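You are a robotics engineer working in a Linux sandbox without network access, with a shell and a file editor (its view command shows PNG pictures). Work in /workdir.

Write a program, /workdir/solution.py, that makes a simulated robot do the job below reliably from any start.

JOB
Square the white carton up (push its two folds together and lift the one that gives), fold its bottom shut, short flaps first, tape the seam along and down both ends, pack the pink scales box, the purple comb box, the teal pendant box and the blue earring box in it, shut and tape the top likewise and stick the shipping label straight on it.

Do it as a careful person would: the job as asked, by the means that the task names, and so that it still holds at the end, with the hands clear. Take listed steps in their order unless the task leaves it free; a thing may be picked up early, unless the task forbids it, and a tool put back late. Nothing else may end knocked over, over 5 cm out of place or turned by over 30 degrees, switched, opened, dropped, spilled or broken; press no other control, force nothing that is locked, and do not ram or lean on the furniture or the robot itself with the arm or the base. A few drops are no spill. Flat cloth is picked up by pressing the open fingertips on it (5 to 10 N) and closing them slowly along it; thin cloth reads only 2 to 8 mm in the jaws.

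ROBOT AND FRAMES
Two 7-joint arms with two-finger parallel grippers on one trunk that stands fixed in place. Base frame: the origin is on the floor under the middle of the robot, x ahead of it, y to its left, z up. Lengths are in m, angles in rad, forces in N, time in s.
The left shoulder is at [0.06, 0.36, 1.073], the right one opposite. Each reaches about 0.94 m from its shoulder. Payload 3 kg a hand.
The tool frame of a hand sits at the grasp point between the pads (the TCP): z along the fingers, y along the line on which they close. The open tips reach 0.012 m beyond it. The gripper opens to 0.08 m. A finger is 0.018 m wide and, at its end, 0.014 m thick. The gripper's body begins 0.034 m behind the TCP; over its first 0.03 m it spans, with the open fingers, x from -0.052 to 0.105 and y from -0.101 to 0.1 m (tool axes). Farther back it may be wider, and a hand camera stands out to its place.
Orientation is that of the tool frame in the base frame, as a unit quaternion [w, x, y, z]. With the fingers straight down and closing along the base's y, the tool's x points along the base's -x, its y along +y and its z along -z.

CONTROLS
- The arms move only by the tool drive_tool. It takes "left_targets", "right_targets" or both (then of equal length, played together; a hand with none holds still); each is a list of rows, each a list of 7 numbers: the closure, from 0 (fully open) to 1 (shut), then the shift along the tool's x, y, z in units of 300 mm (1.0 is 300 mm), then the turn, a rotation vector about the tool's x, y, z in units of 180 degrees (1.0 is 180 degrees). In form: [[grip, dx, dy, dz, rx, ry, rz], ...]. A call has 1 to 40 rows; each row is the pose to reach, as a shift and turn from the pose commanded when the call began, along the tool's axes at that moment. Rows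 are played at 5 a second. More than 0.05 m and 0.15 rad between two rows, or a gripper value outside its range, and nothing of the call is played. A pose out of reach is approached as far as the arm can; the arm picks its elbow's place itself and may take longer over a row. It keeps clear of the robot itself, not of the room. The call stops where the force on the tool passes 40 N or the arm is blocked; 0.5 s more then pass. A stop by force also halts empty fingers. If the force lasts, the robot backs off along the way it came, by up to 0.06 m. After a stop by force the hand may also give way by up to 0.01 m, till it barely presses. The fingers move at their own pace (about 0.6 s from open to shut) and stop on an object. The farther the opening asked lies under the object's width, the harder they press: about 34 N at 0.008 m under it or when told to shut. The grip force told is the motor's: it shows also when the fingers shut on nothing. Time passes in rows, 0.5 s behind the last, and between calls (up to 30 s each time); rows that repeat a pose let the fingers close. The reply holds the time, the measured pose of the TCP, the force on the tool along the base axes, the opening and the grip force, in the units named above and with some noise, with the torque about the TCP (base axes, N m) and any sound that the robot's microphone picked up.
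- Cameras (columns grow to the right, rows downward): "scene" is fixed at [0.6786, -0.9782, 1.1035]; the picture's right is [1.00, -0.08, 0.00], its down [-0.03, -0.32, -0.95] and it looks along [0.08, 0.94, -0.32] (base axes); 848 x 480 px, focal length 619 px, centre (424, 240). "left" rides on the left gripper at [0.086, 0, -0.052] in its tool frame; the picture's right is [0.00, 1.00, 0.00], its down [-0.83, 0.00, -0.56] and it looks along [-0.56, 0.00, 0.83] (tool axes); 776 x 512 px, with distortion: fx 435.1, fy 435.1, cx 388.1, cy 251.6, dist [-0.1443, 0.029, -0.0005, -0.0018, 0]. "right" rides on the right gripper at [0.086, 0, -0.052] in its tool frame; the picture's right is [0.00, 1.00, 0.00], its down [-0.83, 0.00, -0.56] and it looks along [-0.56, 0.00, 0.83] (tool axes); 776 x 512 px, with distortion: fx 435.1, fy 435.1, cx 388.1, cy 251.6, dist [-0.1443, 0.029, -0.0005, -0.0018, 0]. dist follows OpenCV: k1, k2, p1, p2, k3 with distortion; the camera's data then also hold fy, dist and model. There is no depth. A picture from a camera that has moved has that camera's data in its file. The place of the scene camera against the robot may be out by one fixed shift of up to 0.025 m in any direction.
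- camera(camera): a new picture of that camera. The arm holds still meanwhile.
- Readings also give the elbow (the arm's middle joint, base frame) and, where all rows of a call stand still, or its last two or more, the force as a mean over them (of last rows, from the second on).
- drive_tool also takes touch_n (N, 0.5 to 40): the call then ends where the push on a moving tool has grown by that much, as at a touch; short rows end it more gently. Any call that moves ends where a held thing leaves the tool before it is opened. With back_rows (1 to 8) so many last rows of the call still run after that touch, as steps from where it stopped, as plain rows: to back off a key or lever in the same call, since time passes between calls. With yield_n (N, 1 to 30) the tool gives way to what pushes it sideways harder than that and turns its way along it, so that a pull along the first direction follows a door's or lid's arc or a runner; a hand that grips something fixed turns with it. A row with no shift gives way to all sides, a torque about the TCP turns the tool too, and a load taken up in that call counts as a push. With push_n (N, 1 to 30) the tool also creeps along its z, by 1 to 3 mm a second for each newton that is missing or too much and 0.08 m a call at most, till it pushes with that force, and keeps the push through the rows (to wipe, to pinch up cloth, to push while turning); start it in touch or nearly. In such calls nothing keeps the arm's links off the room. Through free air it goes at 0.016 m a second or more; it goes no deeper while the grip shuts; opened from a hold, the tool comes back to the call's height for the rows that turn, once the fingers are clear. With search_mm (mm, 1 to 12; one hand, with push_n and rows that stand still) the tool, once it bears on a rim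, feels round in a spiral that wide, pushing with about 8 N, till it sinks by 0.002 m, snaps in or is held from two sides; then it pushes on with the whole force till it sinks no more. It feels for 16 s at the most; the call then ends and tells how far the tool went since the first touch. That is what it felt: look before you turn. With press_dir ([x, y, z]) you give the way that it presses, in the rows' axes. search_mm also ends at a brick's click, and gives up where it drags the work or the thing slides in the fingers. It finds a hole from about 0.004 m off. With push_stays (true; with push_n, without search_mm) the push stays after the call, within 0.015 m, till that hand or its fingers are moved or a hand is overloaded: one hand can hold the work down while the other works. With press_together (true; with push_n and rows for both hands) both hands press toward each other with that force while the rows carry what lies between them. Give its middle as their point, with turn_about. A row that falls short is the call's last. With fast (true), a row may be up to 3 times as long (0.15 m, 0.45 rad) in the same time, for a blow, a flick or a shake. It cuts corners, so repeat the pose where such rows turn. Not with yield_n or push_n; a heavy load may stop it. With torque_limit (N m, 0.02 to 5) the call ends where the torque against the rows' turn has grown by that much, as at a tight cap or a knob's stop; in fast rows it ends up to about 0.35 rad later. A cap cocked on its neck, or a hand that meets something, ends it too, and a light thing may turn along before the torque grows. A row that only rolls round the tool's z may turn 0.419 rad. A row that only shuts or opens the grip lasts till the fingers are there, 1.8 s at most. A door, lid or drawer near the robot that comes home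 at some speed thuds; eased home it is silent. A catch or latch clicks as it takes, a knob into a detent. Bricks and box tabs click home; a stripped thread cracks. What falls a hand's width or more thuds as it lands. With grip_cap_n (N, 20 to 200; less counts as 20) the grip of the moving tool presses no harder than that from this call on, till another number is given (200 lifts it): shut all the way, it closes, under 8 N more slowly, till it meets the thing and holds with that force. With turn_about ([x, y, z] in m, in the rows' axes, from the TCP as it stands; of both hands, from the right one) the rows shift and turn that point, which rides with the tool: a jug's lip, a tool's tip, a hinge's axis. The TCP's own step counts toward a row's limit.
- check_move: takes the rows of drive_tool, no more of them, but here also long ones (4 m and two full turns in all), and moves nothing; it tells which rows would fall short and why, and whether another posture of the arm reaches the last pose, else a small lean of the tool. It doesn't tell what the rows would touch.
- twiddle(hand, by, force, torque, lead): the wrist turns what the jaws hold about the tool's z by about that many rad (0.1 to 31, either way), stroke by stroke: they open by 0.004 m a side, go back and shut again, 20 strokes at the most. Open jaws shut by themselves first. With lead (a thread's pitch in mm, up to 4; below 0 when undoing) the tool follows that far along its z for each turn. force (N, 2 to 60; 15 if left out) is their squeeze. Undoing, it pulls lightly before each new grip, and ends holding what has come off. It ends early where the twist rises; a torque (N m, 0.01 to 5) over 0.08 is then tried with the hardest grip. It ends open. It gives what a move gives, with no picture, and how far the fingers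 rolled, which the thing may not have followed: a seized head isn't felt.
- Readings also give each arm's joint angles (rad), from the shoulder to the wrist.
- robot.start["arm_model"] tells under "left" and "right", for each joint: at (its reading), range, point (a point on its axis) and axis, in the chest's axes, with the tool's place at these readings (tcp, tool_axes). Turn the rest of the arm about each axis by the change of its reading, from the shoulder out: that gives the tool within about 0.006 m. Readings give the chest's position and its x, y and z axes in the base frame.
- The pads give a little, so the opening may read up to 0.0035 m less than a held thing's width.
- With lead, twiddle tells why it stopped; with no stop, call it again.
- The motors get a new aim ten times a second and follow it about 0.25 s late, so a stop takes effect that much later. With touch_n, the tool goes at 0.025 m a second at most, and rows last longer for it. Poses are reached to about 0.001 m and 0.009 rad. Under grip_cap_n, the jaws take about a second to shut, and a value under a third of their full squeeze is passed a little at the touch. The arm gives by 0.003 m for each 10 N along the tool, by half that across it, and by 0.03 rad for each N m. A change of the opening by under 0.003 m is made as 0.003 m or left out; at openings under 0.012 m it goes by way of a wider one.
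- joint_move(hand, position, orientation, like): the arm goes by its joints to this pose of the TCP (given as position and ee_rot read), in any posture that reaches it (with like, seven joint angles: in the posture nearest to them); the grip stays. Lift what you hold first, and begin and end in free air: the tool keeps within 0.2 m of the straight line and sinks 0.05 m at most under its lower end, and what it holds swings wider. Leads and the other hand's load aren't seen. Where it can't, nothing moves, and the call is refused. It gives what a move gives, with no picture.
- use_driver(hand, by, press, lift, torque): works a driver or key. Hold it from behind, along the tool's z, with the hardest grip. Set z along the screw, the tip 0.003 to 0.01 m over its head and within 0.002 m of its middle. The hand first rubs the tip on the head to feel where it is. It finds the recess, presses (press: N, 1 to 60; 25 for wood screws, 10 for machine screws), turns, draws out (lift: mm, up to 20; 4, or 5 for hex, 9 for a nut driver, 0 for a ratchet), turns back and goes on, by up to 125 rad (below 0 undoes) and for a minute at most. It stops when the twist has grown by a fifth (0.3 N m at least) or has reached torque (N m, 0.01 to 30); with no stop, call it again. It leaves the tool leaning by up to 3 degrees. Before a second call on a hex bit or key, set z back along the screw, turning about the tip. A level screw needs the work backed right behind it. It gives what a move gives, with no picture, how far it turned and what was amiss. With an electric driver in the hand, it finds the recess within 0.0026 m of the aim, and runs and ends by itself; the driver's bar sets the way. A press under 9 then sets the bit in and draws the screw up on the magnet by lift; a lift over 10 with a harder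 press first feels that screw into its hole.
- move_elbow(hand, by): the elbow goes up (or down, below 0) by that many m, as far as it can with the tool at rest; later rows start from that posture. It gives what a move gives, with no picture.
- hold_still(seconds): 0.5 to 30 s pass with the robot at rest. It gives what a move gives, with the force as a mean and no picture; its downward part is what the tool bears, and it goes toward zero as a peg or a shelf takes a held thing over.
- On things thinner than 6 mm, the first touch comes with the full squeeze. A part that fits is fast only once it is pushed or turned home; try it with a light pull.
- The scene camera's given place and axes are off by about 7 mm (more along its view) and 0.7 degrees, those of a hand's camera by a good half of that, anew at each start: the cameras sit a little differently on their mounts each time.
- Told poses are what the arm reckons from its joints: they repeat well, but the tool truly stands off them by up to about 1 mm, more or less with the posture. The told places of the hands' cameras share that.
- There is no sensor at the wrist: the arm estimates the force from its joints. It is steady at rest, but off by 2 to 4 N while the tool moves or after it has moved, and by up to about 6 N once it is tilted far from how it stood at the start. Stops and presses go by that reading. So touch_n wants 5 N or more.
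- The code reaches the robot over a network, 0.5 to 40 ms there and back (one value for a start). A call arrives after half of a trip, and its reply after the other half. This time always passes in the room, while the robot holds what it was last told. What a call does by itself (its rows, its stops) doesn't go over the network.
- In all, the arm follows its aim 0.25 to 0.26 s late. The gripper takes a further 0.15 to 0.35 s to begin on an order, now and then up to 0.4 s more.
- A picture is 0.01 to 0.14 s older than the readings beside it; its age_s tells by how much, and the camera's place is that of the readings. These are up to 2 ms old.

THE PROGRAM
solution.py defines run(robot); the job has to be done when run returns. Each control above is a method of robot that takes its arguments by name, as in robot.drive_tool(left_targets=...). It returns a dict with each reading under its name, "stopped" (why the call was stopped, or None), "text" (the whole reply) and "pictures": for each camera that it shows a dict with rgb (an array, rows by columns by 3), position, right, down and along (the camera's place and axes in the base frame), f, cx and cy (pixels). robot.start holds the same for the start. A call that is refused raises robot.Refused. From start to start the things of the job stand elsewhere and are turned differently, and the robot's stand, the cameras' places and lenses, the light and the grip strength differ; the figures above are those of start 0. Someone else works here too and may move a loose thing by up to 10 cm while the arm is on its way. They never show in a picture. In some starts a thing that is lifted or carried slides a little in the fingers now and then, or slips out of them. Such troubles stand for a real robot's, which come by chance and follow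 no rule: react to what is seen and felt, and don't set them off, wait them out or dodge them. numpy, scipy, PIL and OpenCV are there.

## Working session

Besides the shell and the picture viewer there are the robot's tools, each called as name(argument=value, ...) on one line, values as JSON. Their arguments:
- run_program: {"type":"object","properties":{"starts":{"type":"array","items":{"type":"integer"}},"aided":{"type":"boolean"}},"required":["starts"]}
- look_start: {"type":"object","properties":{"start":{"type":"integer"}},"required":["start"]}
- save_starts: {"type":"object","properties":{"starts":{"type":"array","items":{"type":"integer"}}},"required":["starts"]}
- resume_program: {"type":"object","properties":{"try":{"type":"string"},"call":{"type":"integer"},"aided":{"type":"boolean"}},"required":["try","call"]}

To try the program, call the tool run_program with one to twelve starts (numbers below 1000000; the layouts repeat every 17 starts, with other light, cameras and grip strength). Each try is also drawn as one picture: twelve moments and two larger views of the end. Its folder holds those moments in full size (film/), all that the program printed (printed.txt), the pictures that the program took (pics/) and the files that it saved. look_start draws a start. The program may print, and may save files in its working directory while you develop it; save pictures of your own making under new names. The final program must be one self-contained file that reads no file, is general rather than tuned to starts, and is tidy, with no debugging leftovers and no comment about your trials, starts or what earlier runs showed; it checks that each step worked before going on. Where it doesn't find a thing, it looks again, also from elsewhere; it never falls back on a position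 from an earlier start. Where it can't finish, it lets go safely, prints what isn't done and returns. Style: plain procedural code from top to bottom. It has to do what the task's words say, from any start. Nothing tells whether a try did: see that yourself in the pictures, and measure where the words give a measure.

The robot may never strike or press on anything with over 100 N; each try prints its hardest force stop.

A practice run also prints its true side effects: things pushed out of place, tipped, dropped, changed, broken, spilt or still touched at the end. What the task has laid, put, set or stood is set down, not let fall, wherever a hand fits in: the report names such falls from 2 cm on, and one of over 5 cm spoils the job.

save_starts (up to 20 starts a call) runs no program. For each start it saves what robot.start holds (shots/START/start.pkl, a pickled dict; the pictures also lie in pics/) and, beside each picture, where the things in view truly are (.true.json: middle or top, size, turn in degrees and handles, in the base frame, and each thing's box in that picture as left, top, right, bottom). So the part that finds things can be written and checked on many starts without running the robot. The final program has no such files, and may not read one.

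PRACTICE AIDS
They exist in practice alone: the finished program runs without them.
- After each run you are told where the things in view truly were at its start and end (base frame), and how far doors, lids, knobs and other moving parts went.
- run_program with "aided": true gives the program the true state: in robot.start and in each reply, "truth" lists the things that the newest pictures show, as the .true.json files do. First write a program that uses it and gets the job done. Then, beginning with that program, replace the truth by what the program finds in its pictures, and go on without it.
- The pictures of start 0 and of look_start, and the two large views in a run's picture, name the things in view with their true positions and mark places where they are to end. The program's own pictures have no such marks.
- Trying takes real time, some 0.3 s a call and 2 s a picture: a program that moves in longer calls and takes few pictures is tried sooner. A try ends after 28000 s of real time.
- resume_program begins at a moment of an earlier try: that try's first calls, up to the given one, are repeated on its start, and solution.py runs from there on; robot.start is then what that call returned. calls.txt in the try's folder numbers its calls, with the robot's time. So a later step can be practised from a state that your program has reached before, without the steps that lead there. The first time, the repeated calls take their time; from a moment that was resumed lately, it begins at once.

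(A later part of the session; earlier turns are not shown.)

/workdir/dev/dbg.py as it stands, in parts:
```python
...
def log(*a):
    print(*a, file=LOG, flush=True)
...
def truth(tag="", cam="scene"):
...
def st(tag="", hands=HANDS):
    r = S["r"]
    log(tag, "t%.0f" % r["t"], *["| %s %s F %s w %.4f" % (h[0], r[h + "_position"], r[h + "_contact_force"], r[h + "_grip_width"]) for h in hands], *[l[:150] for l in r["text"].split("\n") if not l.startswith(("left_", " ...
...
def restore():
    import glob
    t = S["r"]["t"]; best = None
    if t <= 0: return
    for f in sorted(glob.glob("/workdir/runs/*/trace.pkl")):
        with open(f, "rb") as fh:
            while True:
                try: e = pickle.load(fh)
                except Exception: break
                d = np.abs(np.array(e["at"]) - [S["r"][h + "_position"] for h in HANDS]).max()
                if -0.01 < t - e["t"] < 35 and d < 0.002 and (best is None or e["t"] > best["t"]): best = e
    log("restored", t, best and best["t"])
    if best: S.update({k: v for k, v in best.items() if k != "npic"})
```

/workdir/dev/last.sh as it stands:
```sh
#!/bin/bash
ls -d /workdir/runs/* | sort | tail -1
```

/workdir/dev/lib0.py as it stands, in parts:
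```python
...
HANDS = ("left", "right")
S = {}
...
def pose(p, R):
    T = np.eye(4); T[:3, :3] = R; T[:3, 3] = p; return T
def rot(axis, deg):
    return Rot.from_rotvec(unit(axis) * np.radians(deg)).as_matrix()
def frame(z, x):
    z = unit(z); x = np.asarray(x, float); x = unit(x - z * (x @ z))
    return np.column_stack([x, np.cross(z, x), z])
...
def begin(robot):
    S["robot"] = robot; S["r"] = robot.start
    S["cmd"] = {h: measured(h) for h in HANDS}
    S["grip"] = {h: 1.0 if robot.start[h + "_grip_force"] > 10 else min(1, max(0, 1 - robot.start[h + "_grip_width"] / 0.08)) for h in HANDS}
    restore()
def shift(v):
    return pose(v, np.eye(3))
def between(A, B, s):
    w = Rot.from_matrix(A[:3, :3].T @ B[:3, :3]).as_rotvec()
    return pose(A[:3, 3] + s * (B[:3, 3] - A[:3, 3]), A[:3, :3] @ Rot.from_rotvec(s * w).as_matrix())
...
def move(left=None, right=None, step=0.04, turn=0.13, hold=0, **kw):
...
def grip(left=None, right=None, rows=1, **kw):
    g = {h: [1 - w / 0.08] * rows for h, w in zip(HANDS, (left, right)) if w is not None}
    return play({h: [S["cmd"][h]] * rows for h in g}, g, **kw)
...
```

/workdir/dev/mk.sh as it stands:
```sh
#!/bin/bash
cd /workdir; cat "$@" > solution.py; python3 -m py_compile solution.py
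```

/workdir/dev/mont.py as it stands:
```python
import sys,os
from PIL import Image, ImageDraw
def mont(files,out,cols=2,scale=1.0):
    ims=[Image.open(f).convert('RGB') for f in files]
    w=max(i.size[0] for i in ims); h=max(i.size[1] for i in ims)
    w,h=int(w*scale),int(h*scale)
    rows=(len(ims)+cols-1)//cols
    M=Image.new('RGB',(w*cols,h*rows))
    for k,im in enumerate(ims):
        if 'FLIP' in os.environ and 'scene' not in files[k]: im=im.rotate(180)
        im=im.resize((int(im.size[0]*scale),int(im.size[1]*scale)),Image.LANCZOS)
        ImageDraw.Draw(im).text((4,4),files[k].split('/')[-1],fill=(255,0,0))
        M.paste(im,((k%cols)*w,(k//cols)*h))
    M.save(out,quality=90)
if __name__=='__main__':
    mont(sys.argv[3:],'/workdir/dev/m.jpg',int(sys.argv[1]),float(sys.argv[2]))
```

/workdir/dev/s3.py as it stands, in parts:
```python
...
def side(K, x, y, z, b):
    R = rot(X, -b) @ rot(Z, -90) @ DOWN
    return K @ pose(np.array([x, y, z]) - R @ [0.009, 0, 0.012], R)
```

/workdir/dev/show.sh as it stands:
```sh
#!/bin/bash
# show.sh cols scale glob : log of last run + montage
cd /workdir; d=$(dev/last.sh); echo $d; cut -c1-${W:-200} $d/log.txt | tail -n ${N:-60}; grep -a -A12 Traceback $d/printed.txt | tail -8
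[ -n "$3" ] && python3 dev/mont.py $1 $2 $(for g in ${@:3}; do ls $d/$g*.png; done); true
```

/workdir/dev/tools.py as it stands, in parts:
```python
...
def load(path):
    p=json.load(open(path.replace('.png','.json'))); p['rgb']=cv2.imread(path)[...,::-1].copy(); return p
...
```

resume_program(try="026_start9", call=138, aided=true)

```text
start 9: the program ran to its end; ended at 260 s after 23 calls; force stops 0; side effects: parcel gun is still touched; picture: runs/028_start9/film.png
truly, at the start (base frame, m): white carton middle [0.725, -0.065, 0.742], turned -90.0 degrees; pink scales box middle [0.586, 0.123, 0.756], turned 176.0 degrees; white carton inside top [0.68, -0.065, 0.828], turned -90.0 degrees; purple comb box middle [0.718, 0.169, 0.752], turned 80.0 degrees; teal pendant box middle [0.59, 0.364, 0.754], turned -85.0 degrees; blue earring box middle [0.723, 0.354, 0.755], turned 147.0 degrees; shipping label middle [0.83, 0.17, 0.815], turned -90.0 degrees; white carton back bottom flap middle [0.631, -0.235, 0.752], turned to 0.0 degrees (shut 90.0, open 0.0); white carton right bottom flap middle [0.635, -0.27, 0.745], turned to -0.0 degrees (shut 90.0, open 0.0); white carton front bottom flap middle [0.631, -0.065, 0.742], turned to 0.0 degrees (shut 90.0, open 0.0); white carton left bottom flap middle [0.635, -0.03, 0.749], turned to 0.0 degrees (shut 90.0, open 0.0); white carton back wall middle [0.725, -0.235, 0.752], turned to 178.0 degrees (shut 90.0, open 0.0); white carton right wall middle [0.725, -0.271, 0.745], turned to 2.0 degrees (shut 90.0, open 0.0); white carton left wall middle [0.725, -0.03, 0.749], turned to 2.0 degrees (shut 90.0, open 0.0); white carton back top flap middle [0.819, -0.235, 0.752],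 turned to 0.0 degrees (shut 90.0, open 0.0); white carton right top flap middle [0.815, -0.27, 0.745], turned to -0.0 degrees (shut 90.0, open 0.0)
truly, at the end (base frame, m): white carton middle [0.641, -0.059, 0.876], turned -179.0 degrees; pink scales box middle [0.586, 0.123, 0.756], turned 176.0 degrees; white carton inside top [0.642, -0.145, 0.921], turned -179.0 degrees; purple comb box middle [0.718, 0.169, 0.752], turned 80.0 degrees; teal pendant box middle [0.59, 0.364, 0.754], turned -85.0 degrees; blue earring box middle [0.723, 0.354, 0.755], turned 147.0 degrees; shipping label middle [0.83, 0.17, 0.815], turned -90.0 degrees; teal tape gun middle [0.474, -0.35, 1.111], turned 1.0 degrees; white carton right bottom flap middle [0.565, -0.146, 0.921], turned to 92.8 degrees (shut 90.0, open 0.0); white carton right wall middle [0.521, -0.147, 0.876], turned to 91.0 degrees (shut 90.0, open 0.0); white carton front bottom flap middle [0.641, -0.102, 0.927], turned to 90.4 degrees (shut 90.0, open 0.0); white carton back bottom flap middle [0.645, -0.189, 0.927], turned to 90.3 degrees (shut 90.0, open 0.0); white carton right top flap middle [0.521, -0.147, 0.787], turned to 0.0 degrees (shut 90.0, open 0.0); white carton back wall middle [0.646, -0.232, 0.876], turned to 89.0 degrees (shut 90.0, open 0.0); white carton left bottom flap middle [0.722, -0.145, 0.921], turned to 92.8 degrees (shut 90.0, open 0.0); white carton front top flap middle [0.641, -0.059, 0.783], turned to -0.2 degrees (shut 90.0, open 0.0)
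truly, parts that move: white carton back bottom flap turns from 90 (shut) to 0 (open) degrees: 0 at the start, 0 to 90.4 on the way, 90.3 at the end; white carton right bottom flap turns from 90 (shut) to 0 (open) degrees: -0 at the start, -0 to 92.8 on the way, 92.8 at the end; white carton front bottom flap turns from 90 (shut) to 0 (open) degrees: 0 at the start, 0 to 90.4 on the way, 90.4 at the end; white carton left bottom flap turns from 90 (shut) to 0 (open) degrees: 0 at the start, 0 to 92.8 on the way, 92.8 at the end; white carton back wall turns from 90 (shut) to 0 (open) degrees: 178 at the start, 89 to 178 on the way, 89 at the end; white carton right wall turns from 90 (shut) to 0 (open) degrees: 2 at the start, 2 to 91 on the way, 91 at the end; white carton left wall turns from 90 (shut) to 0 (open) degrees: 2 at the start, 2 to 91 on the way, 91 at the end; white carton back top flap turns from 90 (shut) to 0 (open) degrees: 0 at the start, 0 to 1.3 on the way, 1.1 at the end
```

```bash
cd /workdir; N=60 W=260 dev/show.sh 2 0.8 v00[2-8]
```

```text
/workdir/runs/028_start9
restored 221.3 221.3
side t224 | l [0.6415, -0.0834, 0.9434] F [-2.9, 4.0, 15.2] w 0.0799 | r [0.4192, -0.1493, 1.1006] F [0.2, -1.8, -0.9] w 0.0218
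top t226 | l [0.6415, -0.0836, 0.9434] F [-2.7, 3.5, 15.1] w 0.0799 | r [0.4113, -0.1497, 1.1002] F [0.7, -1.6, -1.6] w 0.0218
edge t228 | r [0.3966, -0.1505, 1.0939] F [0.3, -1.6, -4.5] w 0.0220
edge t230 | r [0.392, -0.1502, 1.0896] F [0.5, -1.5, -3.8] w 0.0220
edge t232 | r [0.3882, -0.1496, 1.0842] F [0.3, -2.7, -4.2] w 0.0220
edge t234 | r [0.3865, -0.1502, 1.0787] F [0.1, -2.2, -3.1] w 0.0220
in -0.011 t236 | r [0.3829, -0.1502, 1.0742] F [-0.1, -2.3, -3.5] w 0.0220
in -0.009 t237 | r [0.3845, -0.1498, 1.0741] F [-2.5, -2.3, -3.1] w 0.0220 heard: rip
in -0.007 t238 | r [0.3863, -0.1501, 1.0749] F [-4.1, -2.7, -3.6] w 0.0220
  #1 edge [0.641, -0.059, 0.876] yaw -179.0 tilt 90 Bb=90.3 Bt=1.2 fb=90.4 lw=91.0 rb=92.8 gun [0.435, -0.151, 1.054] 1.0 90
down t240 | l [0.6414, -0.0835, 0.9433] F [-2.0, 3.0, 14.8] w 0.0799 | r [0.3862, -0.1497, 1.0673] F [-3.6, -3.0, -3.0] w 0.0221
down t242 | l [0.6414, -0.0835, 0.9433] F [-1.9, 3.0, 14.9] w 0.0799 | r [0.3862, -0.1501, 1.0571] F [-2.3, -2.7, -3.5] w 0.0221 heard: rip
down t244 | l [0.6414, -0.0835, 0.9433] F [-1.8, 3.1, 14.9] w 0.0799 | r [0.3866, -0.1497, 1.0422] F [-2.1, -2.4, -3.8] w 0.0221
down t246 | l [0.6414, -0.0834, 0.9433] F [-1.9, 3.1, 15.0] w 0.0799 | r [0.3863, -0.1496, 1.0222] F [-2.9, -2.2, -3.9] w 0.0221 heard: rip
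  #2 down [0.641, -0.059, 0.876] yaw -179.0 tilt 90 Bb=90.3 Bt=1.1 fb=90.4 lw=91.0 rb=92.8 gun [0.436, -0.15, 1.002] 1.0 90
cut 45 t247 | l [0.6415, -0.0834, 0.9433] F [-1.7, 3.2, 14.7] w 0.0799 | r [0.3984, -0.1499, 1.0327] F [-1.0, -2.6, -4.0] w 0.0221
cut 40 t249 | l [0.6415, -0.0833, 0.9433] F [-1.6, 3.3, 14.7] w 0.0799 | r [0.4125, -0.1499, 1.0414] F [-3.7, -2.4, -3.8] w 0.0221 heard: snap
  #3 cut [0.641, -0.059, 0.876] yaw -179.0 tilt 90 Bb=90.3 Bt=1.0 fb=90.4 lw=91.0 rb=92.8 gun [0.457, -0.15, 1.013] 1.0 90
away t256 | l [0.6415, -0.0838, 0.9433] F [-2.7, 3.7, 14.9] w 0.0799 | r [0.4408, -0.3492, 1.1532] F [0.2, -2.8, -4.0] w 0.0221
  #4 away [0.641, -0.059, 0.876] yaw -179.0 tilt 90 Bb=90.3 Bt=1.3 fb=90.4 lw=91.0 rb=92.8 gun [0.474, -0.35, 1.111] 1.0 90
  #5 end [0.641, -0.059, 0.876] yaw -179.0 tilt 90 Bb=90.3 Bt=1.1 fb=90.4 rb=92.8 gun [0.474, -0.35, 1.111] 1.0 90
```

View /workdir/dev/m.jpg

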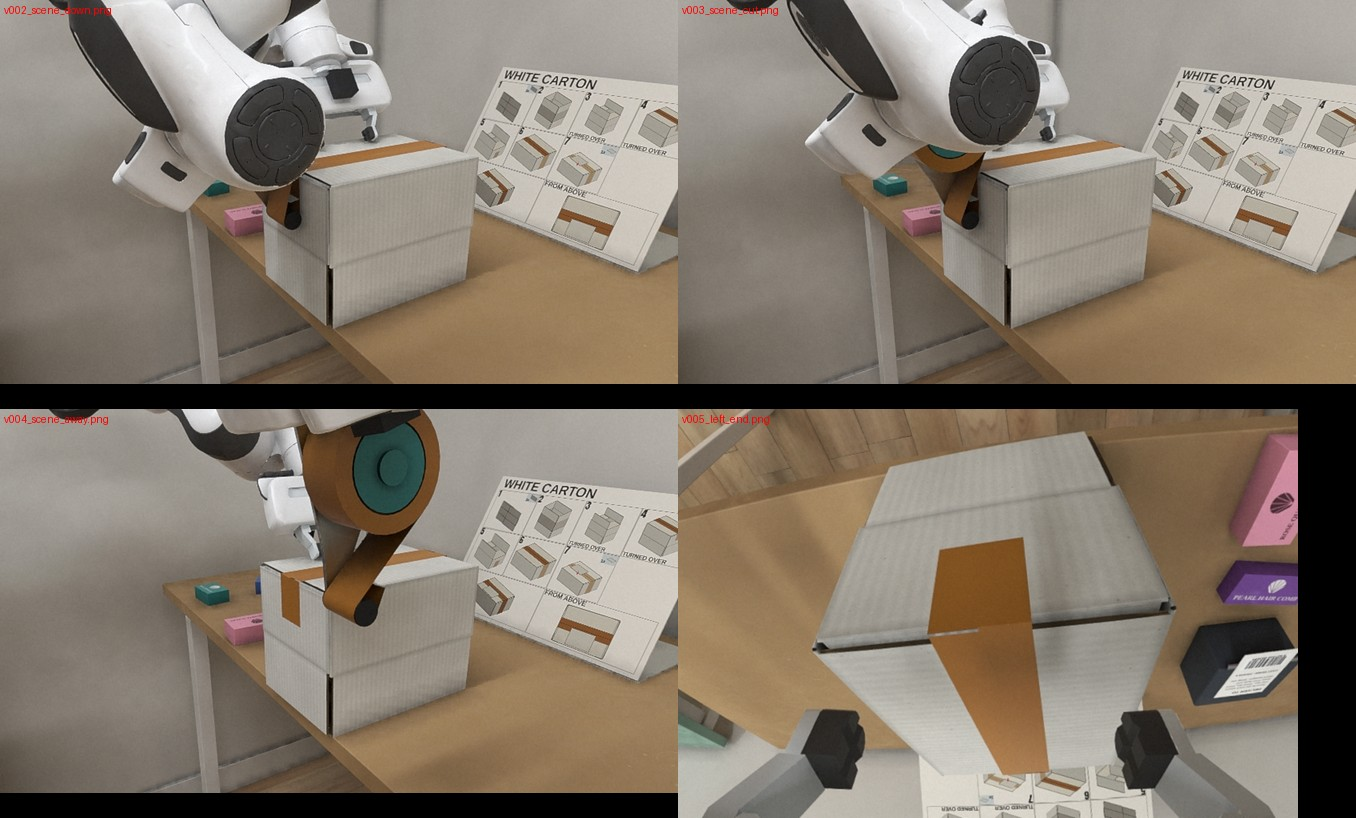

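```bash
cd /workdir
cat > dev/lay.py <<'EOF'
import json,glob,numpy as np
L={}
for s in range(17):
    T={}
    for f in glob.glob('/workdir/shots/%d/pics/*.true.json'%s):
        d=json.load(open(f)); d=d if isinstance(d,list) else d.get('things',d)
        for t in d: T[t['name']]=t
    L[s]=T
if __name__=='__main__':
    for s,T in L.items():
        print(s,*['%s(%.2f,%.2f,%d)'%(k.split()[0][:3] if 'gun' not in k else 'GUN',*T[k]['centre'][:2],T[k]['yaw']) for k in ['white carton','pink scales box','purple comb box','teal pendant box','blue earring box','shipping label','teal tape gun'] if k in T])
EOF
python3 dev/lay.py; python3 dev/mont.py 4 0.5 $(for s in 0 1 2 3 4 5 6 7 8 10 11 12 13 14 15 16; do ls shots/$s/pics/*scene.png; done)
```

```text
0 whi(0.72,-0.22,-93) pin(0.70,-0.01,-88) pur(0.78,0.02,-83) tea(0.61,0.01,-93) blu(0.68,0.17,101) shi(0.90,0.11,-62)
1 whi(0.72,-0.20,-86) pin(0.76,0.23,-58) pur(0.76,0.06,-134) tea(0.66,0.13,80) blu(0.90,0.21,-23) shi(0.90,0.03,-85)
2 whi(0.71,-0.20,-104) pin(0.79,0.20,79) pur(0.60,0.10,98) tea(0.62,0.26,-76) blu(0.69,0.16,74) shi(0.82,0.06,-85)
3 whi(0.70,-0.07,-77) pin(0.66,0.13,73) pur(0.78,0.17,-70) tea(0.65,0.26,-80) blu(0.85,0.35,-12) shi(0.89,0.13,-108)
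4 whi(0.70,-0.07,-70) pin(0.74,0.23,157) pur(0.67,0.41,21) tea(0.62,0.28,9) blu(0.86,0.37,-175) shi(0.88,0.16,-95)
5 whi(0.67,-0.08,-73) pin(0.61,0.12,-85) pur(0.73,0.16,64) tea(0.65,0.28,-78) blu(0.83,0.33,131) shi(0.88,0.14,-112)
6 whi(0.72,-0.16,-72) pin(0.59,0.13,-123) pur(0.71,0.10,-136) tea(0.58,0.25,39) blu(0.77,0.28,155) shi(0.85,0.10,-79)
7 whi(0.71,-0.14,-79) pin(0.65,0.14,-103) pur(0.77,0.08,-65) tea(0.75,0.35,76) blu(0.70,0.25,120) shi(0.88,0.09,-85)
8 whi(0.72,-0.18,-95) pin(0.65,0.15,-100) pur(0.62,0.03,15) tea(0.73,0.29,44) blu(0.77,0.16,-94) shi(0.75,0.04,-97)
9 whi(0.72,-0.07,-90) pin(0.59,0.12,176) pur(0.72,0.17,80) tea(0.59,0.36,-85) blu(0.72,0.35,147) shi(0.83,0.17,-90)
10 whi(0.72,-0.20,-94) pin(0.60,0.05,-87) pur(0.71,0.07,89) tea(0.66,0.18,-173) blu(0.76,0.23,73) shi(0.83,0.07,-90)
11 whi(0.71,-0.22,-78) pin(0.61,0.03,180) pur(0.76,0.02,102) tea(0.61,0.19,171) blu(0.72,0.17,167) shi(0.88,0.05,-106)
12 whi(0.69,-0.18,-94) pin(0.61,0.03,-99) pur(0.71,0.06,-99) tea(0.79,0.21,-6) blu(0.64,0.20,-99) shi(0.85,0.05,-98)
13 whi(0.72,-0.17,-90) pin(0.59,0.01,118) pur(0.75,0.04,99) tea(0.63,0.27,-136) blu(0.61,0.16,-46) shi(0.83,0.07,-90)
14 whi(0.72,-0.17,-90) pin(0.59,0.17,-169) pur(0.67,0.04,9) tea(0.80,0.19,31) blu(0.71,0.23,7) shi(0.83,0.07,-90)
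15 whi(0.74,-0.17,-83) pin(0.60,0.04,-85) pur(0.68,0.07,-91) tea(0.60,0.25,89) blu(0.70,0.21,18) shi(0.84,0.08,-101)
16 whi(0.71,-0.13,-75) pin(0.65,0.14,-4) pur(0.77,0.14,174) tea(0.65,0.25,67) blu(0.74,0.23,-98) shi(0.91,0.11,-121)
```

View /workdir/dev/m.jpg

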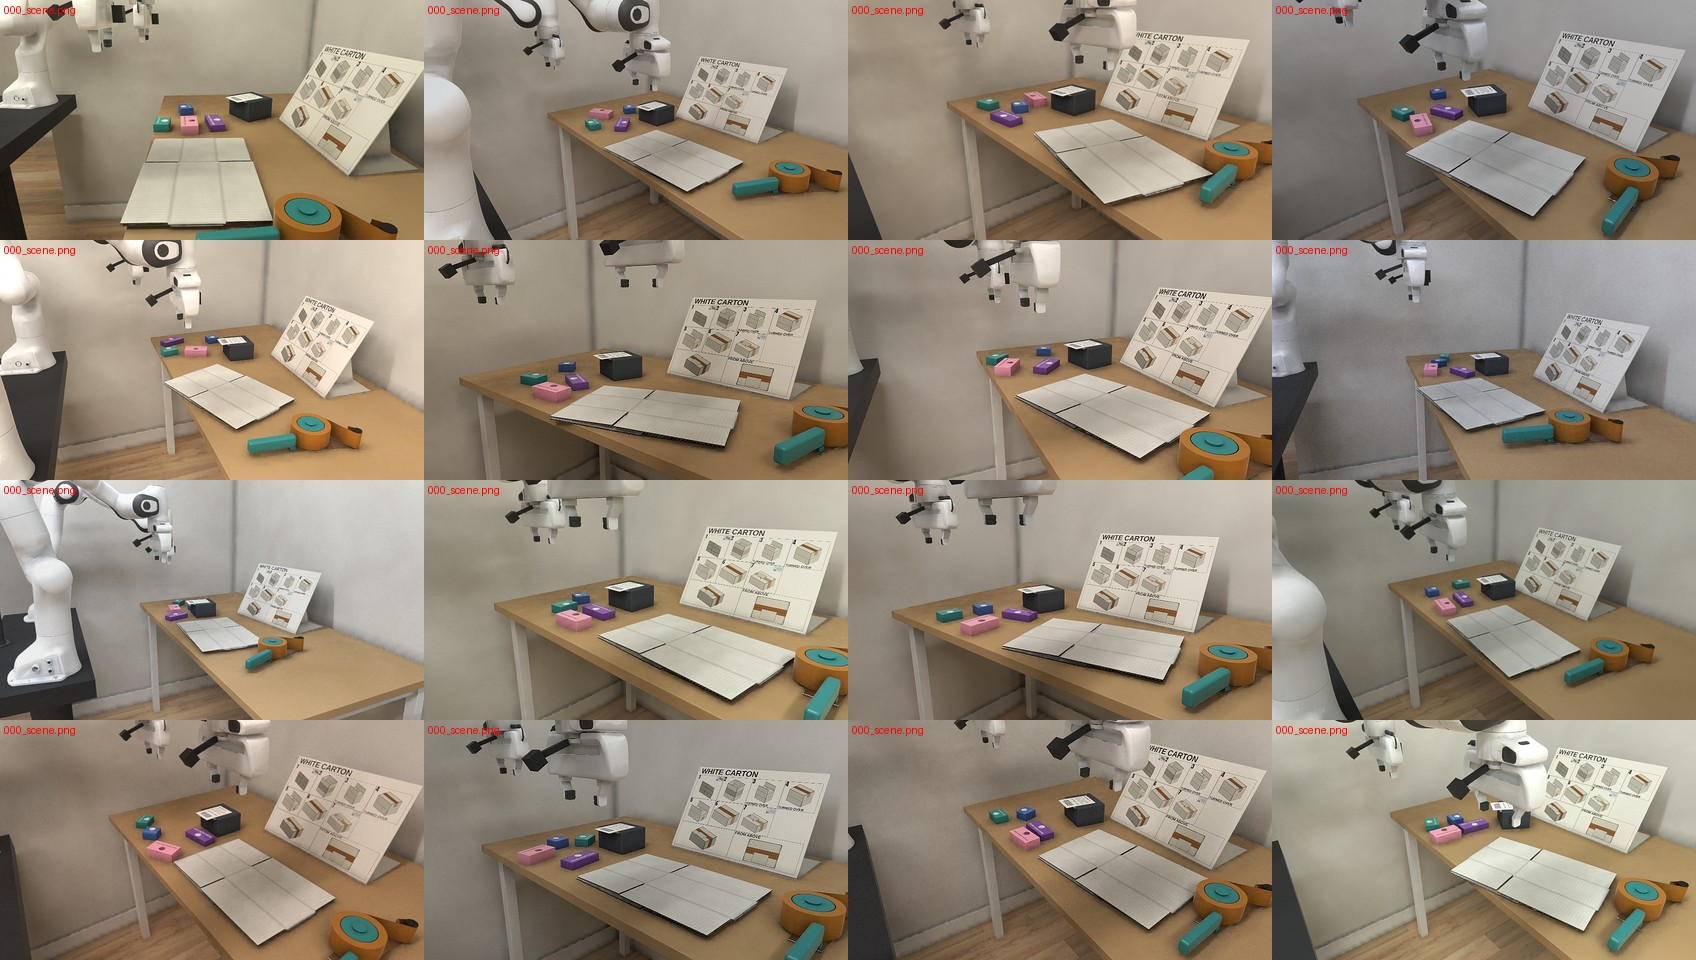

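```bash
cd /workdir
tail -3 runs/028_start9/calls.txt
cat > dev/s4.py <<'EOF'
def flank(K, half, dx, dz, tilt):
    out = {}
    for h, s in zip(HANDS, (1, -1)):
        R = rot(Z, s * tilt) @ frame(-s * Y, -X)
        out[h] = K @ pose(np.array([dx, s * half, dz]) - R @ [0.009 * (tilt > 0), 0, 0.012], R)
    return out
def quarter(K, end, dx, dz, tilt, opening, half=0.086):
    g = lambda K, half: flank(K, half, dx, dz, tilt)
    grip(left=opening, right=opening)
    move(**g(shift([0, 0, 0.06]) @ K, 0.125)); move(**g(K, 0.125)); truth("ready")
    move(**g(K, 0.096), step=0.008); move(**g(shift([0, 0, 0.004]) @ K, half), step=0.002, hold=2); st("squeezed"); truth("held")
    K1 = pose([*K[:2, 3], 0.96], K[:3, :3]); K2 = pose([*end[:2], 0.96], rot(Y, 90))
    P = [g(K1, half)] + [g(between(K1, K2, (i + 1) / 16), half) for i in range(16)]
    move(left=[p["left"] for p in P], right=[p["right"] for p in P], step=0.015, hold=2); st("turned"); truth("turned")
    K3 = pose(end, rot(Y, 90))
    move(**g(shift([0, 0, 0.012]) @ K3, half), step=0.015)
    move(**g(shift([0, 0, 0.002]) @ K3, half), step=0.003, hold=2); st("down"); truth("down")
    move(**g(shift([0, 0, 0.002]) @ K3, 0.11), step=0.005, hold=3); truth("free")
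    move(**g(shift([0, 0, 0.05]) @ K3, 0.15))
def put_gun(G):
    move(right=pose([0.66, -0.40, 0.98], rot(Z, -80)) @ H, step=0.03, turn=0.08)
    move(right=shift([0, 0, 0.10]) @ G @ H, step=0.02, turn=0.06)
    move(right=shift([0, 0, 0.015]) @ G @ H, step=0.015, hold=3); st("above", ["right"])
    move(right=shift([0, 0, -0.004]) @ G @ H, step=0.002, touch_n=5); st("down", ["right"])
    grip(right=0.05); move(right=shift([0, 0, 0.15]) @ G @ H); truth("gun")
EOF
cat > dev/p.py <<'EOF'
def run(robot):
    begin(robot)
    K = pose([0.643, -0.145, 0.876], rot(Z, 1))
    move(left=flank(shift([0, 0, 0.15]) @ K, 0.2, 0, 0.02, 0)["left"])
    put_gun(pose([0.734, -0.476, 0.769], rot(Z, 2)))
    move(right=[shift([0, 0, 0.15]) @ S["cmd"]["right"], flank(shift([0, 0, 0.15]) @ K, 0.16, 0, 0.02, 0)["right"]])
    quarter(K, [0.70, -0.145, 0.8635], 0, 0.02, 0, 0.03)
    K = pose([0.70, -0.145, 0.8635], np.eye(3))
    quarter(K, [0.645, -0.145, 0.7933], -0.037, 0.02, 20, 0.07)
EOF
dev/mk.sh dev/lib0.py dev/dbg.py dev/s[1-4].py dev/p.py
```

```text
159 257.4 s drive_tool
160 260.1 s drive_tool
161 260.2 s camera
```

resume_program(try="028_start9", call=160, aided=true)

```text
start 9: the program ran to its end; ended at 333 s after 39 calls; force stops 1, the hardest at 52 N; side effects: parcel back top is still touched; picture: runs/029_start9/film.png
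truly, at the start (base frame, m): white carton middle [0.725, -0.065, 0.742], turned -90.0 degrees; pink scales box middle [0.586, 0.123, 0.756], turned 176.0 degrees; white carton inside top [0.68, -0.065, 0.828], turned -90.0 degrees; purple comb box middle [0.718, 0.169, 0.752], turned 80.0 degrees; teal pendant box middle [0.59, 0.364, 0.754], turned -85.0 degrees; blue earring box middle [0.723, 0.354, 0.755], turned 147.0 degrees; shipping label middle [0.83, 0.17, 0.815], turned -90.0 degrees; white carton back bottom flap middle [0.631, -0.235, 0.752], turned to 0.0 degrees (shut 90.0, open 0.0); white carton right bottom flap middle [0.635, -0.27, 0.745], turned to -0.0 degrees (shut 90.0, open 0.0); white carton front bottom flap middle [0.631, -0.065, 0.742], turned to 0.0 degrees (shut 90.0, open 0.0); white carton left bottom flap middle [0.635, -0.03, 0.749], turned to 0.0 degrees (shut 90.0, open 0.0); white carton back wall middle [0.725, -0.235, 0.752], turned to 178.0 degrees (shut 90.0, open 0.0); white carton right wall middle [0.725, -0.271, 0.745], turned to 2.0 degrees (shut 90.0, open 0.0); white carton left wall middle [0.725, -0.03, 0.749], turned to 2.0 degrees (shut 90.0, open 0.0); white carton back top flap middle [0.819, -0.235, 0.752], turned to 0.0 degrees (shut 90.0, open 0.0); white carton right top flap middle [0.815, -0.27, 0.745], turned to -0.0 degrees (shut 90.0, open 0.0)
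truly, at the end (base frame, m): white carton middle [0.667, -0.224, 0.908], turned 5.0 degrees; pink scales box middle [0.586, 0.123, 0.756], turned 176.0 degrees; white carton inside top [0.669, -0.244, 0.813], turned 5.0 degrees; purple comb box middle [0.718, 0.169, 0.752], turned 80.0 degrees; teal pendant box middle [0.59, 0.364, 0.754], turned -85.0 degrees; blue earring box middle [0.723, 0.354, 0.755], turned 147.0 degrees; shipping label middle [0.83, 0.17, 0.815], turned -90.0 degrees; white carton back top flap middle [0.674, -0.342, 0.835], turned to 97.4 degrees (shut 90.0, open 0.0); white carton front top flap middle [0.673, -0.296, 0.968], turned to -1.3 degrees (shut 90.0, open 0.0); white carton front bottom flap middle [0.666, -0.212, 0.843], turned to 90.3 degrees (shut 90.0, open 0.0); white carton back wall middle [0.673, -0.334, 0.773], turned to 88.9 degrees (shut 90.0, open 0.0); white carton back bottom flap middle [0.667, -0.268, 0.775], turned to 90.2 degrees (shut 90.0, open 0.0); white carton left bottom flap middle [0.589, -0.25, 0.81], turned to 90.0 degrees (shut 90.0, open 0.0); white carton left top flap middle [0.556, -0.359, 0.897], turned to 0.8 degrees (shut 90.0, open 0.0); white carton left wall middle [0.549, -0.29, 0.841], turned to 91.1 degrees (shut 90.0, open 0.0); white carton right bottom flap middle [0.745, -0.235, 0.812], turned to 90.0 degrees (shut 90.0, open 0.0)
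truly, parts that move: white carton back bottom flap turns from 90 (shut) to 0 (open) degrees: 0 at the start, 0 to 90.4 on the way, 90.2 at the end; white carton right bottom flap turns from 90 (shut) to 0 (open) degrees: -0 at the start, -0 to 92.8 on the way, 90 at the end; white carton front bottom flap turns from 90 (shut) to 0 (open) degrees: 0 at the start, 0 to 90.4 on the way, 90.3 at the end; white carton left bottom flap turns from 90 (shut) to 0 (open) degrees: 0 at the start, 0 to 90 on the way, 90 at the end; white carton back wall turns from 90 (shut) to 0 (open) degrees: 178 at the start, 88.9 to 178 on the way, 88.9 at the end; white carton right wall turns from 90 (shut) to 0 (open) degrees: 2 at the start, 2 to 91.1 on the way, 91.1 at the end; white carton left wall turns from 90 (shut) to 0 (open) degrees: 2 at the start, 2 to 91.1 on the way, 91.1 at the end; white carton back top flap turns from 90 (shut) to 0 (open) degrees: 0 at the start, 0 to 133.9 on the way, 97.4 at the end
```

```bash
cd /workdir; N=60 W=200 dev/show.sh 3 0.6 v001 v00[3-4] v00[6-9] v01
```

```text
/workdir/runs/029_start9
restored 260.1 260.1
above t276 | r [0.6836, -0.4929, 0.7829] F [0.2, -0.6, -2.7] w 0.0220
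down t278 | r [0.684, -0.4923, 0.7679] F [-0.1, -0.9, -0.5] w 0.0220 stopped in row 10 (right hand): the force on the tool changed by as much as was asked; the commanded pose now lies on the row's lin
  #1 gun [0.641, -0.059, 0.876] yaw -179.0 tilt 90 Bb=90.3 Bt=1.1 fb=90.4 lw=91.0 rb=92.8 gun [0.734, -0.473, 0.769] 2.0 0
  #2 ready [0.641, -0.059, 0.876] yaw -179.0 tilt 90 Bb=90.3 fb=90.4 lw=91.0 rb=92.8 gun [0.734, -0.473, 0.769] 2.0 0
squeezed t292 | l [0.6423, -0.0455, 0.8994] F [-3.5, 10.3, -1.1] w 0.0298 | r [0.6462, -0.2476, 0.9] F [0.0, -9.6, 0.0] w 0.0301
  #3 held [0.642, -0.06, 0.877] yaw -180.0 tilt 90 Bb=90.3 Bt=1.1 fb=90.4 lw=91.0 rb=92.8 gun [0.734, -0.473, 0.769] 2.0 0
turned t298 | l [0.7208, -0.0449, 0.9593] F [-2.8, 10.3, 0.1] w 0.0298 | r [0.7217, -0.2468, 0.9589] F [-0.2, -8.2, 0.0] w 0.0300
  #4 turned [0.698, -0.059, 0.96] yaw 154.0 tilt 90 Bb=90.3 Bt=1.1 fb=90.4 lw=91.0 rb=92.4 gun [0.734, -0.473, 0.769] 2.0 0
down t301 | l [0.7209, -0.0452, 0.8653] F [-2.4, 10.2, 0.1] w 0.0298 | r [0.7213, -0.2471, 0.8654] F [0.2, -8.6, 0.6] w 0.0300
  #5 down [0.699, -0.059, 0.866] yaw 149.0 tilt 90 Bb=90.3 Bt=1.1 fb=90.4 lt=0.7 lw=91.0 rb=92.2 gun [0.734, -0.473, 0.769] 2.0 0
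  #6 free [0.697, -0.059, 0.864] yaw 90.0 tilt 89 Bb=90.3 Bt=1.1 fb=90.4 lt=0.7 lw=91.0 rb=92.1 gun [0.734, -0.473, 0.769] 2.0 0
  #7 ready [0.697, -0.059, 0.864] yaw 90.0 tilt 89 Bb=90.3 fb=90.4 lw=91.0 rb=92.1 gun [0.734, -0.473, 0.769] 2.0 0
squeezed t314 | l [0.6681, -0.043, 0.8879] F [-3.3, 10.8, 0.3] w 0.0699 | r [0.6685, -0.2495, 0.8871] F [-0.3, -9.3, -3.0] w 0.0703
  #8 held [0.698, -0.06, 0.866] yaw 84.0 tilt 90 Bb=90.3 fb=90.4 lw=91.0 rb=92.1 gun [0.734, -0.473, 0.769] 2.0 0
turned t319 | l [0.6657, -0.0452, 0.9924] F [-2.0, 4.1, 0.3] w 0.0697 | r [0.6672, -0.2466, 0.9928] F [-0.3, -2.1, -0.1] w 0.0700 heard: thud
  #9 turned [0.683, -0.073, 0.792] yaw -3.0 tilt 90 Bb=90.3 Bt=1.0 fb=90.3 ft=1.2 lt=0.8 lw=91.1 rb=90.0 gun [0.734, -0.473, 0.769] 2.0 0
   STOP ['stopped in row 7 (right hand): the force on the tool passed its limit at 52 N (the readings are from after the stop); the commanded pose is now the measured one']
down t329 | l [0.6646, -0.0449, 0.8293] F [-3.4, 3.5, 0.5] w 0.0697 | r [0.6664, -0.2484, 0.8284] F [-1.4, -5.2, 7.4] w 0.0701 stops so far: 1, the hardest at 52 N
  #10 down [0.678, -0.205, 0.919] yaw -3.0 tilt 153 Bb=90.3 Bt=133.3 fb=90.3 ft=-1.8 lt=0.8 lw=91.1 rb=90.0 
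  #11 free [0.676, -0.228, 0.92] yaw -1.0 tilt 155 Bb=90.3 Bt=133.9 fb=90.3 ft=-2.1 lt=0.8 lw=91.1 rb=90.0 gun [0.734, -0.473, 0.769] 2.0 0
```

View /workdir/dev/m.jpg

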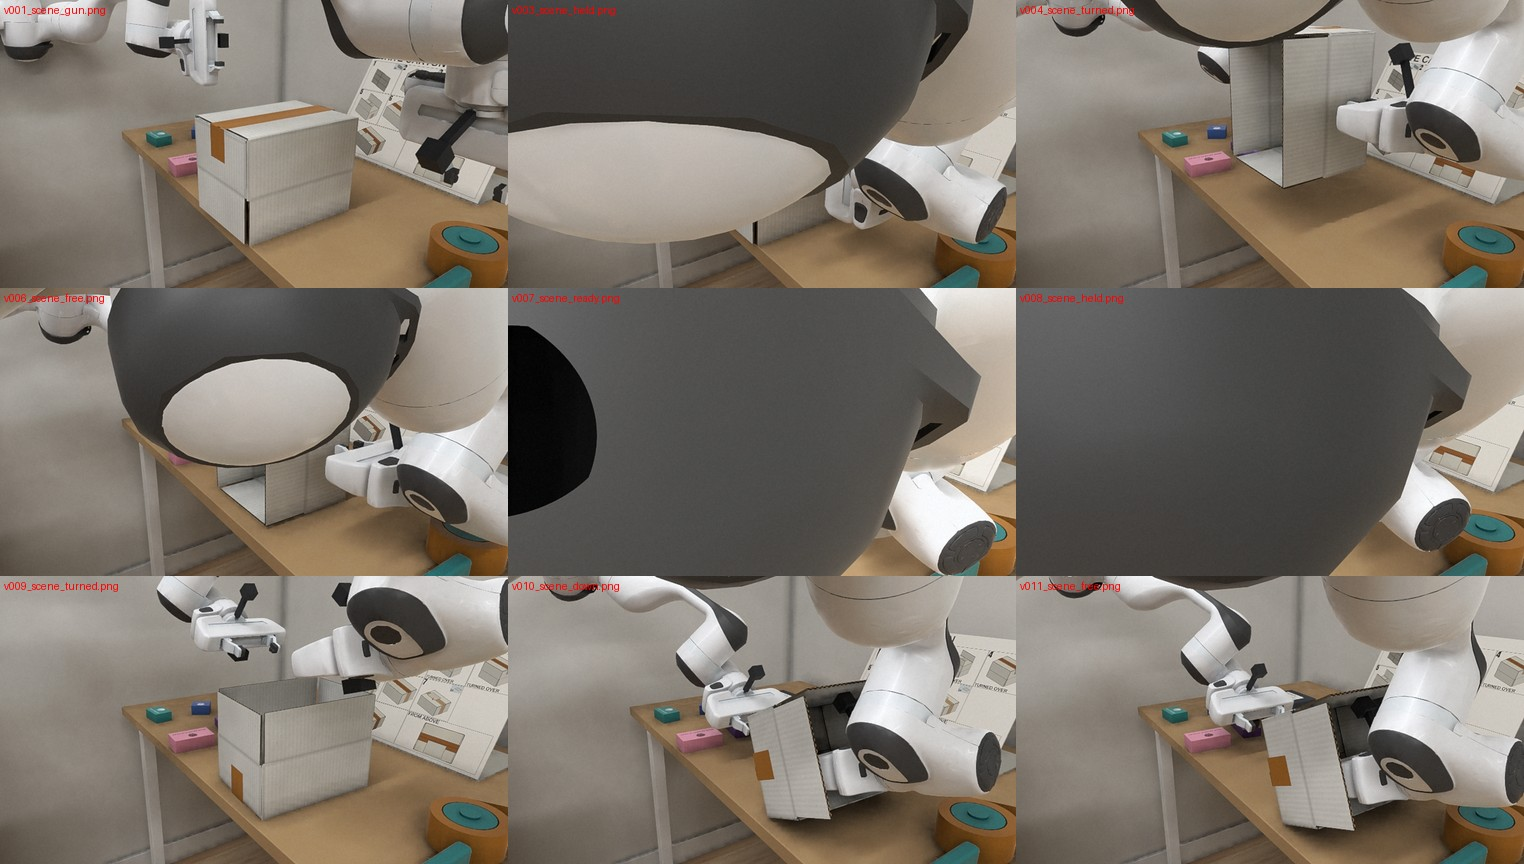

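```bash
cd /workdir
tail -24 runs/029_start9/calls.txt | head -16
cat > dev/p.py <<'EOF'
def js():
    log("     ", S["r"]["left_joint angles"], S["r"]["left_elbow"], S["r"]["right_joint angles"], S["r"]["right_elbow"])
def run(robot):
    begin(robot); js()
    K = pose([0.70, -0.145, 0.8635], np.eye(3)); end = [0.645, -0.145, 0.7933]; half = 0.086
    g = lambda K, half: flank(K, half, -0.037, 0.02, 20)
    K1 = pose([*K[:2, 3], 0.96], K[:3, :3]); K2 = pose([*end[:2], 0.96], rot(Y, 90))
    move(**g(K1, half), step=0.015, hold=2); st("up"); js(); truth("up")
    for k in range(4):
        P = [g(between(K1, K2, (4 * k + i + 1) / 16), half) for i in range(4)]
        move(left=[p["left"] for p in P], right=[p["right"] for p in P], step=0.015, hold=2); st("turned"); js(); truth("turned")
EOF
dev/mk.sh dev/lib0.py dev/dbg.py dev/s[1-4].py dev/p.py
```

```text
176 292.3 s camera
177 297.7 s drive_tool
178 297.7 s camera
179 299.5 s drive_tool
180 301.2 s drive_tool
181 301.3 s camera
182 303.4 s drive_tool
183 303.5 s camera
184 304.5 s drive_tool
185 305.8 s drive_tool
186 309.0 s drive_tool
187 309.9 s drive_tool
188 309.9 s camera
189 311.3 s drive_tool
190 313.5 s drive_tool
191 313.5 s camera
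```

resume_program(try="029_start9", call=190, aided=true)

```text
start 9: the program ran to its end; ended at 323 s after 10 calls; force stops 0; side effects: none; picture: runs/030_start9/film.png
truly, at the start (base frame, m): white carton middle [0.725, -0.065, 0.742], turned -90.0 degrees; pink scales box middle [0.586, 0.123, 0.756], turned 176.0 degrees; white carton inside top [0.68, -0.065, 0.828], turned -90.0 degrees; purple comb box middle [0.718, 0.169, 0.752], turned 80.0 degrees; teal pendant box middle [0.59, 0.364, 0.754], turned -85.0 degrees; blue earring box middle [0.723, 0.354, 0.755], turned 147.0 degrees; shipping label middle [0.83, 0.17, 0.815], turned -90.0 degrees; white carton back bottom flap middle [0.631, -0.235, 0.752], turned to 0.0 degrees (shut 90.0, open 0.0); white carton right bottom flap middle [0.635, -0.27, 0.745], turned to -0.0 degrees (shut 90.0, open 0.0); white carton front bottom flap middle [0.631, -0.065, 0.742], turned to 0.0 degrees (shut 90.0, open 0.0); white carton left bottom flap middle [0.635, -0.03, 0.749], turned to 0.0 degrees (shut 90.0, open 0.0); white carton back wall middle [0.725, -0.235, 0.752], turned to 178.0 degrees (shut 90.0, open 0.0); white carton right wall middle [0.725, -0.271, 0.745], turned to 2.0 degrees (shut 90.0, open 0.0); white carton left wall middle [0.725, -0.03, 0.749], turned to 2.0 degrees (shut 90.0, open 0.0); white carton back top flap middle [0.819, -0.235, 0.752], turned to 0.0 degrees (shut 90.0, open 0.0); white carton right top flap middle [0.815, -0.27, 0.745], turned to -0.0 degrees (shut 90.0, open 0.0)
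truly, at the end (base frame, m): white carton middle [0.626, -0.094, 0.792], turned -9.0 degrees; pink scales box middle [0.586, 0.123, 0.756], turned 176.0 degrees; white carton inside top [0.612, -0.18, 0.748], turned -9.0 degrees; purple comb box middle [0.718, 0.169, 0.752], turned 80.0 degrees; teal pendant box middle [0.59, 0.364, 0.754], turned -85.0 degrees; blue earring box middle [0.723, 0.354, 0.755], turned 147.0 degrees; shipping label middle [0.83, 0.17, 0.815], turned -90.0 degrees; white carton front top flap middle [0.626, -0.095, 0.886], turned to 0.2 degrees (shut 90.0, open 0.0); white carton back top flap middle [0.595, -0.265, 0.886], turned to 1.0 degrees (shut 90.0, open 0.0); white carton right top flap middle [0.731, -0.2, 0.882], turned to -0.9 degrees (shut 90.0, open 0.0); white carton back wall middle [0.595, -0.265, 0.792], turned to 89.0 degrees (shut 90.0, open 0.0); white carton right wall middle [0.731, -0.2, 0.792], turned to 91.0 degrees (shut 90.0, open 0.0); white carton left top flap middle [0.491, -0.16, 0.882], turned to 0.8 degrees (shut 90.0, open 0.0); white carton right bottom flap middle [0.688, -0.192, 0.746], turned to 90.1 degrees (shut 90.0, open 0.0); white carton back bottom flap middle [0.602, -0.223, 0.742], turned to 90.3 degrees (shut 90.0, open 0.0); white carton front bottom flap middle [0.619, -0.137, 0.742], turned to 90.3 degrees (shut 90.0, open 0.0)
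truly, parts that move: white carton back bottom flap turns from 90 (shut) to 0 (open) degrees: 0 at the start, 0 to 90.3 on the way, 90.3 at the end; white carton right bottom flap turns from 90 (shut) to 0 (open) degrees: -0 at the start, -0 to 92.8 on the way, 90.1 at the end; white carton front bottom flap turns from 90 (shut) to 0 (open) degrees: 0 at the start, 0 to 90.4 on the way, 90.3 at the end; white carton left bottom flap turns from 90 (shut) to 0 (open) degrees: 0 at the start, 0 to 92.8 on the way, 90.2 at the end; white carton back wall turns from 90 (shut) to 0 (open) degrees: 178 at the start, 89 to 178 on the way, 89 at the end; white carton right wall turns from 90 (shut) to 0 (open) degrees: 2 at the start, 2 to 91 on the way, 91 at the end; white carton left wall turns from 90 (shut) to 0 (open) degrees: 2 at the start, 2 to 91 on the way, 91 at the end; white carton back top flap turns from 90 (shut) to 0 (open) degrees: 0 at the start, 0 to 1.1 on the way, 1 at the end
```

```bash
cd /workdir; N=60 W=200 dev/show.sh 3 0.6 v00
```

```text
/workdir/runs/030_start9
restored 313.4 None
      [-0.546, 1.447, 1.272, 1.756, 1.541, 0.321, -1.471] [0.3721, 0.4571, 1.0882] [-1.127, 1.206, 1.121, 2.049, 1.0, 0.679, -0.963] [0.2589, -0.6059, 1.152]
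up t316 | l [0.6684, -0.0433, 0.9806] F [-1.9, 15.7, 0.4] w 0.0700 | r [0.6681, -0.2495, 0.979] F [0.9, -12.4, -1.8] w 0.0706
      [-0.585, 1.306, 1.382, 1.812, 1.595, 0.246, -1.381] [0.362, 0.4629, 1.1409] [-1.229, 1.073, 1.281, 2.129, 1.054, 0.656, -0.855] [0.232, -0.605, 1.2031]
  #1 up [0.699, -0.059, 0.958] yaw 71.0 tilt 90 Bb=90.3 Bt=1.0 fb=90.3 lb=91.1 rb=91.9 
turned t318 | l [0.6656, -0.0429, 0.9912] F [-1.9, 14.4, 0.6] w 0.0700 | r [0.664, -0.2495, 0.9907] F [-0.3, -12.2, -2.6] w 0.0704
      [-0.555, 1.169, 1.361, 1.826, 1.517, 0.169, -0.806] [0.3549, 0.4483, 1.1812] [-1.203, 0.883, 1.26, 2.142, 1.07, 0.684, -0.398] [0.2271, -0.5739, 1.2538]
  #2 turned [0.685, -0.059, 0.959] yaw 1.0 tilt 90 Bb=90.3 Bt=1.0 fb=90.3 lb=91.0 rb=91.8 
turned t319 | l [0.6658, -0.0426, 0.9976] F [-0.5, 14.2, 0.3] w 0.0700 | r [0.6638, -0.2488, 0.9974] F [-1.6, -11.8, -2.5] w 0.0704
      [-0.487, 0.948, 1.218, 1.845, 1.321, 0.276, -0.068] [0.3382, 0.4191, 1.234] [-1.133, 0.733, 1.182, 2.103, 1.016, 0.784, 0.084] [0.2291, -0.5403, 1.2869]
  #3 turned [0.671, -0.059, 0.96] yaw 0.0 tilt 90 Bb=90.3 Bt=1.0 fb=90.3 lb=90.9 rb=91.6 
turned t321 | l [0.664, -0.0483, 0.9977] F [-2.1, 4.7, -1.2] w 0.0697 | r [0.6647, -0.2438, 0.9983] F [-0.5, -2.1, 1.0] w 0.0700 heard: thud
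      [-0.377, 0.798, 1.038, 1.819, 1.159, 0.456, 0.562] [0.3242, 0.3879, 1.2641] [-1.023, 0.658, 1.068, 2.032, 0.93, 0.913, 0.553] [0.2391, -0.5139, 1.299]
  #4 turned [0.626, -0.094, 0.792] yaw -9.0 tilt 90 Bb=90.3 Bt=1.0 fb=90.3 lb=90.2 lt=0.8 lw=91.0 rb=90.1 rt=-0.9 
turned t323 | l [0.6645, -0.0478, 0.9926] F [-2.2, 3.3, -1.9] w 0.0697 | r [0.6652, -0.2438, 0.9934] F [-0.6, -0.8, 0.0] w 0.0700
      [-0.297, 0.766, 0.901, 1.752, 1.047, 0.656, 1.059] [0.324, 0.373, 1.2651] [-0.909, 0.658, 0.944, 1.93, 0.834, 1.072, 0.997] [0.2551, -0.502, 1.2928]
  #5 turned [0.626, -0.094, 0.792] yaw -9.0 tilt 90 Bb=90.3 Bt=1.0 fb=90.3 lb=90.2 lt=0.8 lw=91.0 rb=90.1 rt=-0.9 
```

```bash
cd /workdir; sed -i 's/if -0.01 < t - e\["t"\] < 35/if -0.16 < t - e["t"] < 35/' dev/dbg.py
cat > dev/p.py <<'EOF'
def js():
    log("     ", S["r"]["left_joint angles"], S["r"]["right_joint angles"])
def run(robot):
    begin(robot)
    K = pose([0.70, -0.145, 0.8635], np.eye(3)); end = [0.645, -0.145, 0.7933]; half = 0.086
    g = lambda K, half: flank(K, half, -0.037, 0.02, 20)
    K1 = pose([*K[:2, 3], 0.96], K[:3, :3]); K2 = pose([*end[:2], 0.96], rot(Y, 90))
    move(**g(K1, half), step=0.015, hold=2); st("up")
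    P = [g(between(K1, K2, (i + 1) / 32), half) for i in range(14)]
    move(left=[p["left"] for p in P], right=[p["right"] for p in P], hold=2); st("turned"); js()
    for k in range(15, 25):
        move(**g(between(K1, K2, k / 32), half), hold=2); st("turned %d" % k); js()
        if "thud" in S["r"]["text"]: return
    P = [g(between(K1, K2, (i + 1) / 32), half) for i in range(24, 32)]
    move(left=[p["left"] for p in P], right=[p["right"] for p in P], hold=2); st("turned"); js(); truth("t")
    if "thud" in S["r"]["text"]: return
    K3 = pose(end, rot(Y, 90))
    move(**g(shift([0, 0, 0.012]) @ K3, half), step=0.015)
    move(**g(shift([0, 0, 0.002]) @ K3, half), step=0.003, hold=2); st("down"); truth("down")
    move(**g(shift([0, 0, 0.002]) @ K3, 0.11), step=0.005, hold=3); truth("free")
    move(**g(shift([0, 0, 0.15]) @ K3, 0.17)); truth("free")
EOF
dev/mk.sh dev/lib0.py dev/dbg.py dev/s[1-4].py dev/p.py
```

```text
(no output)
```

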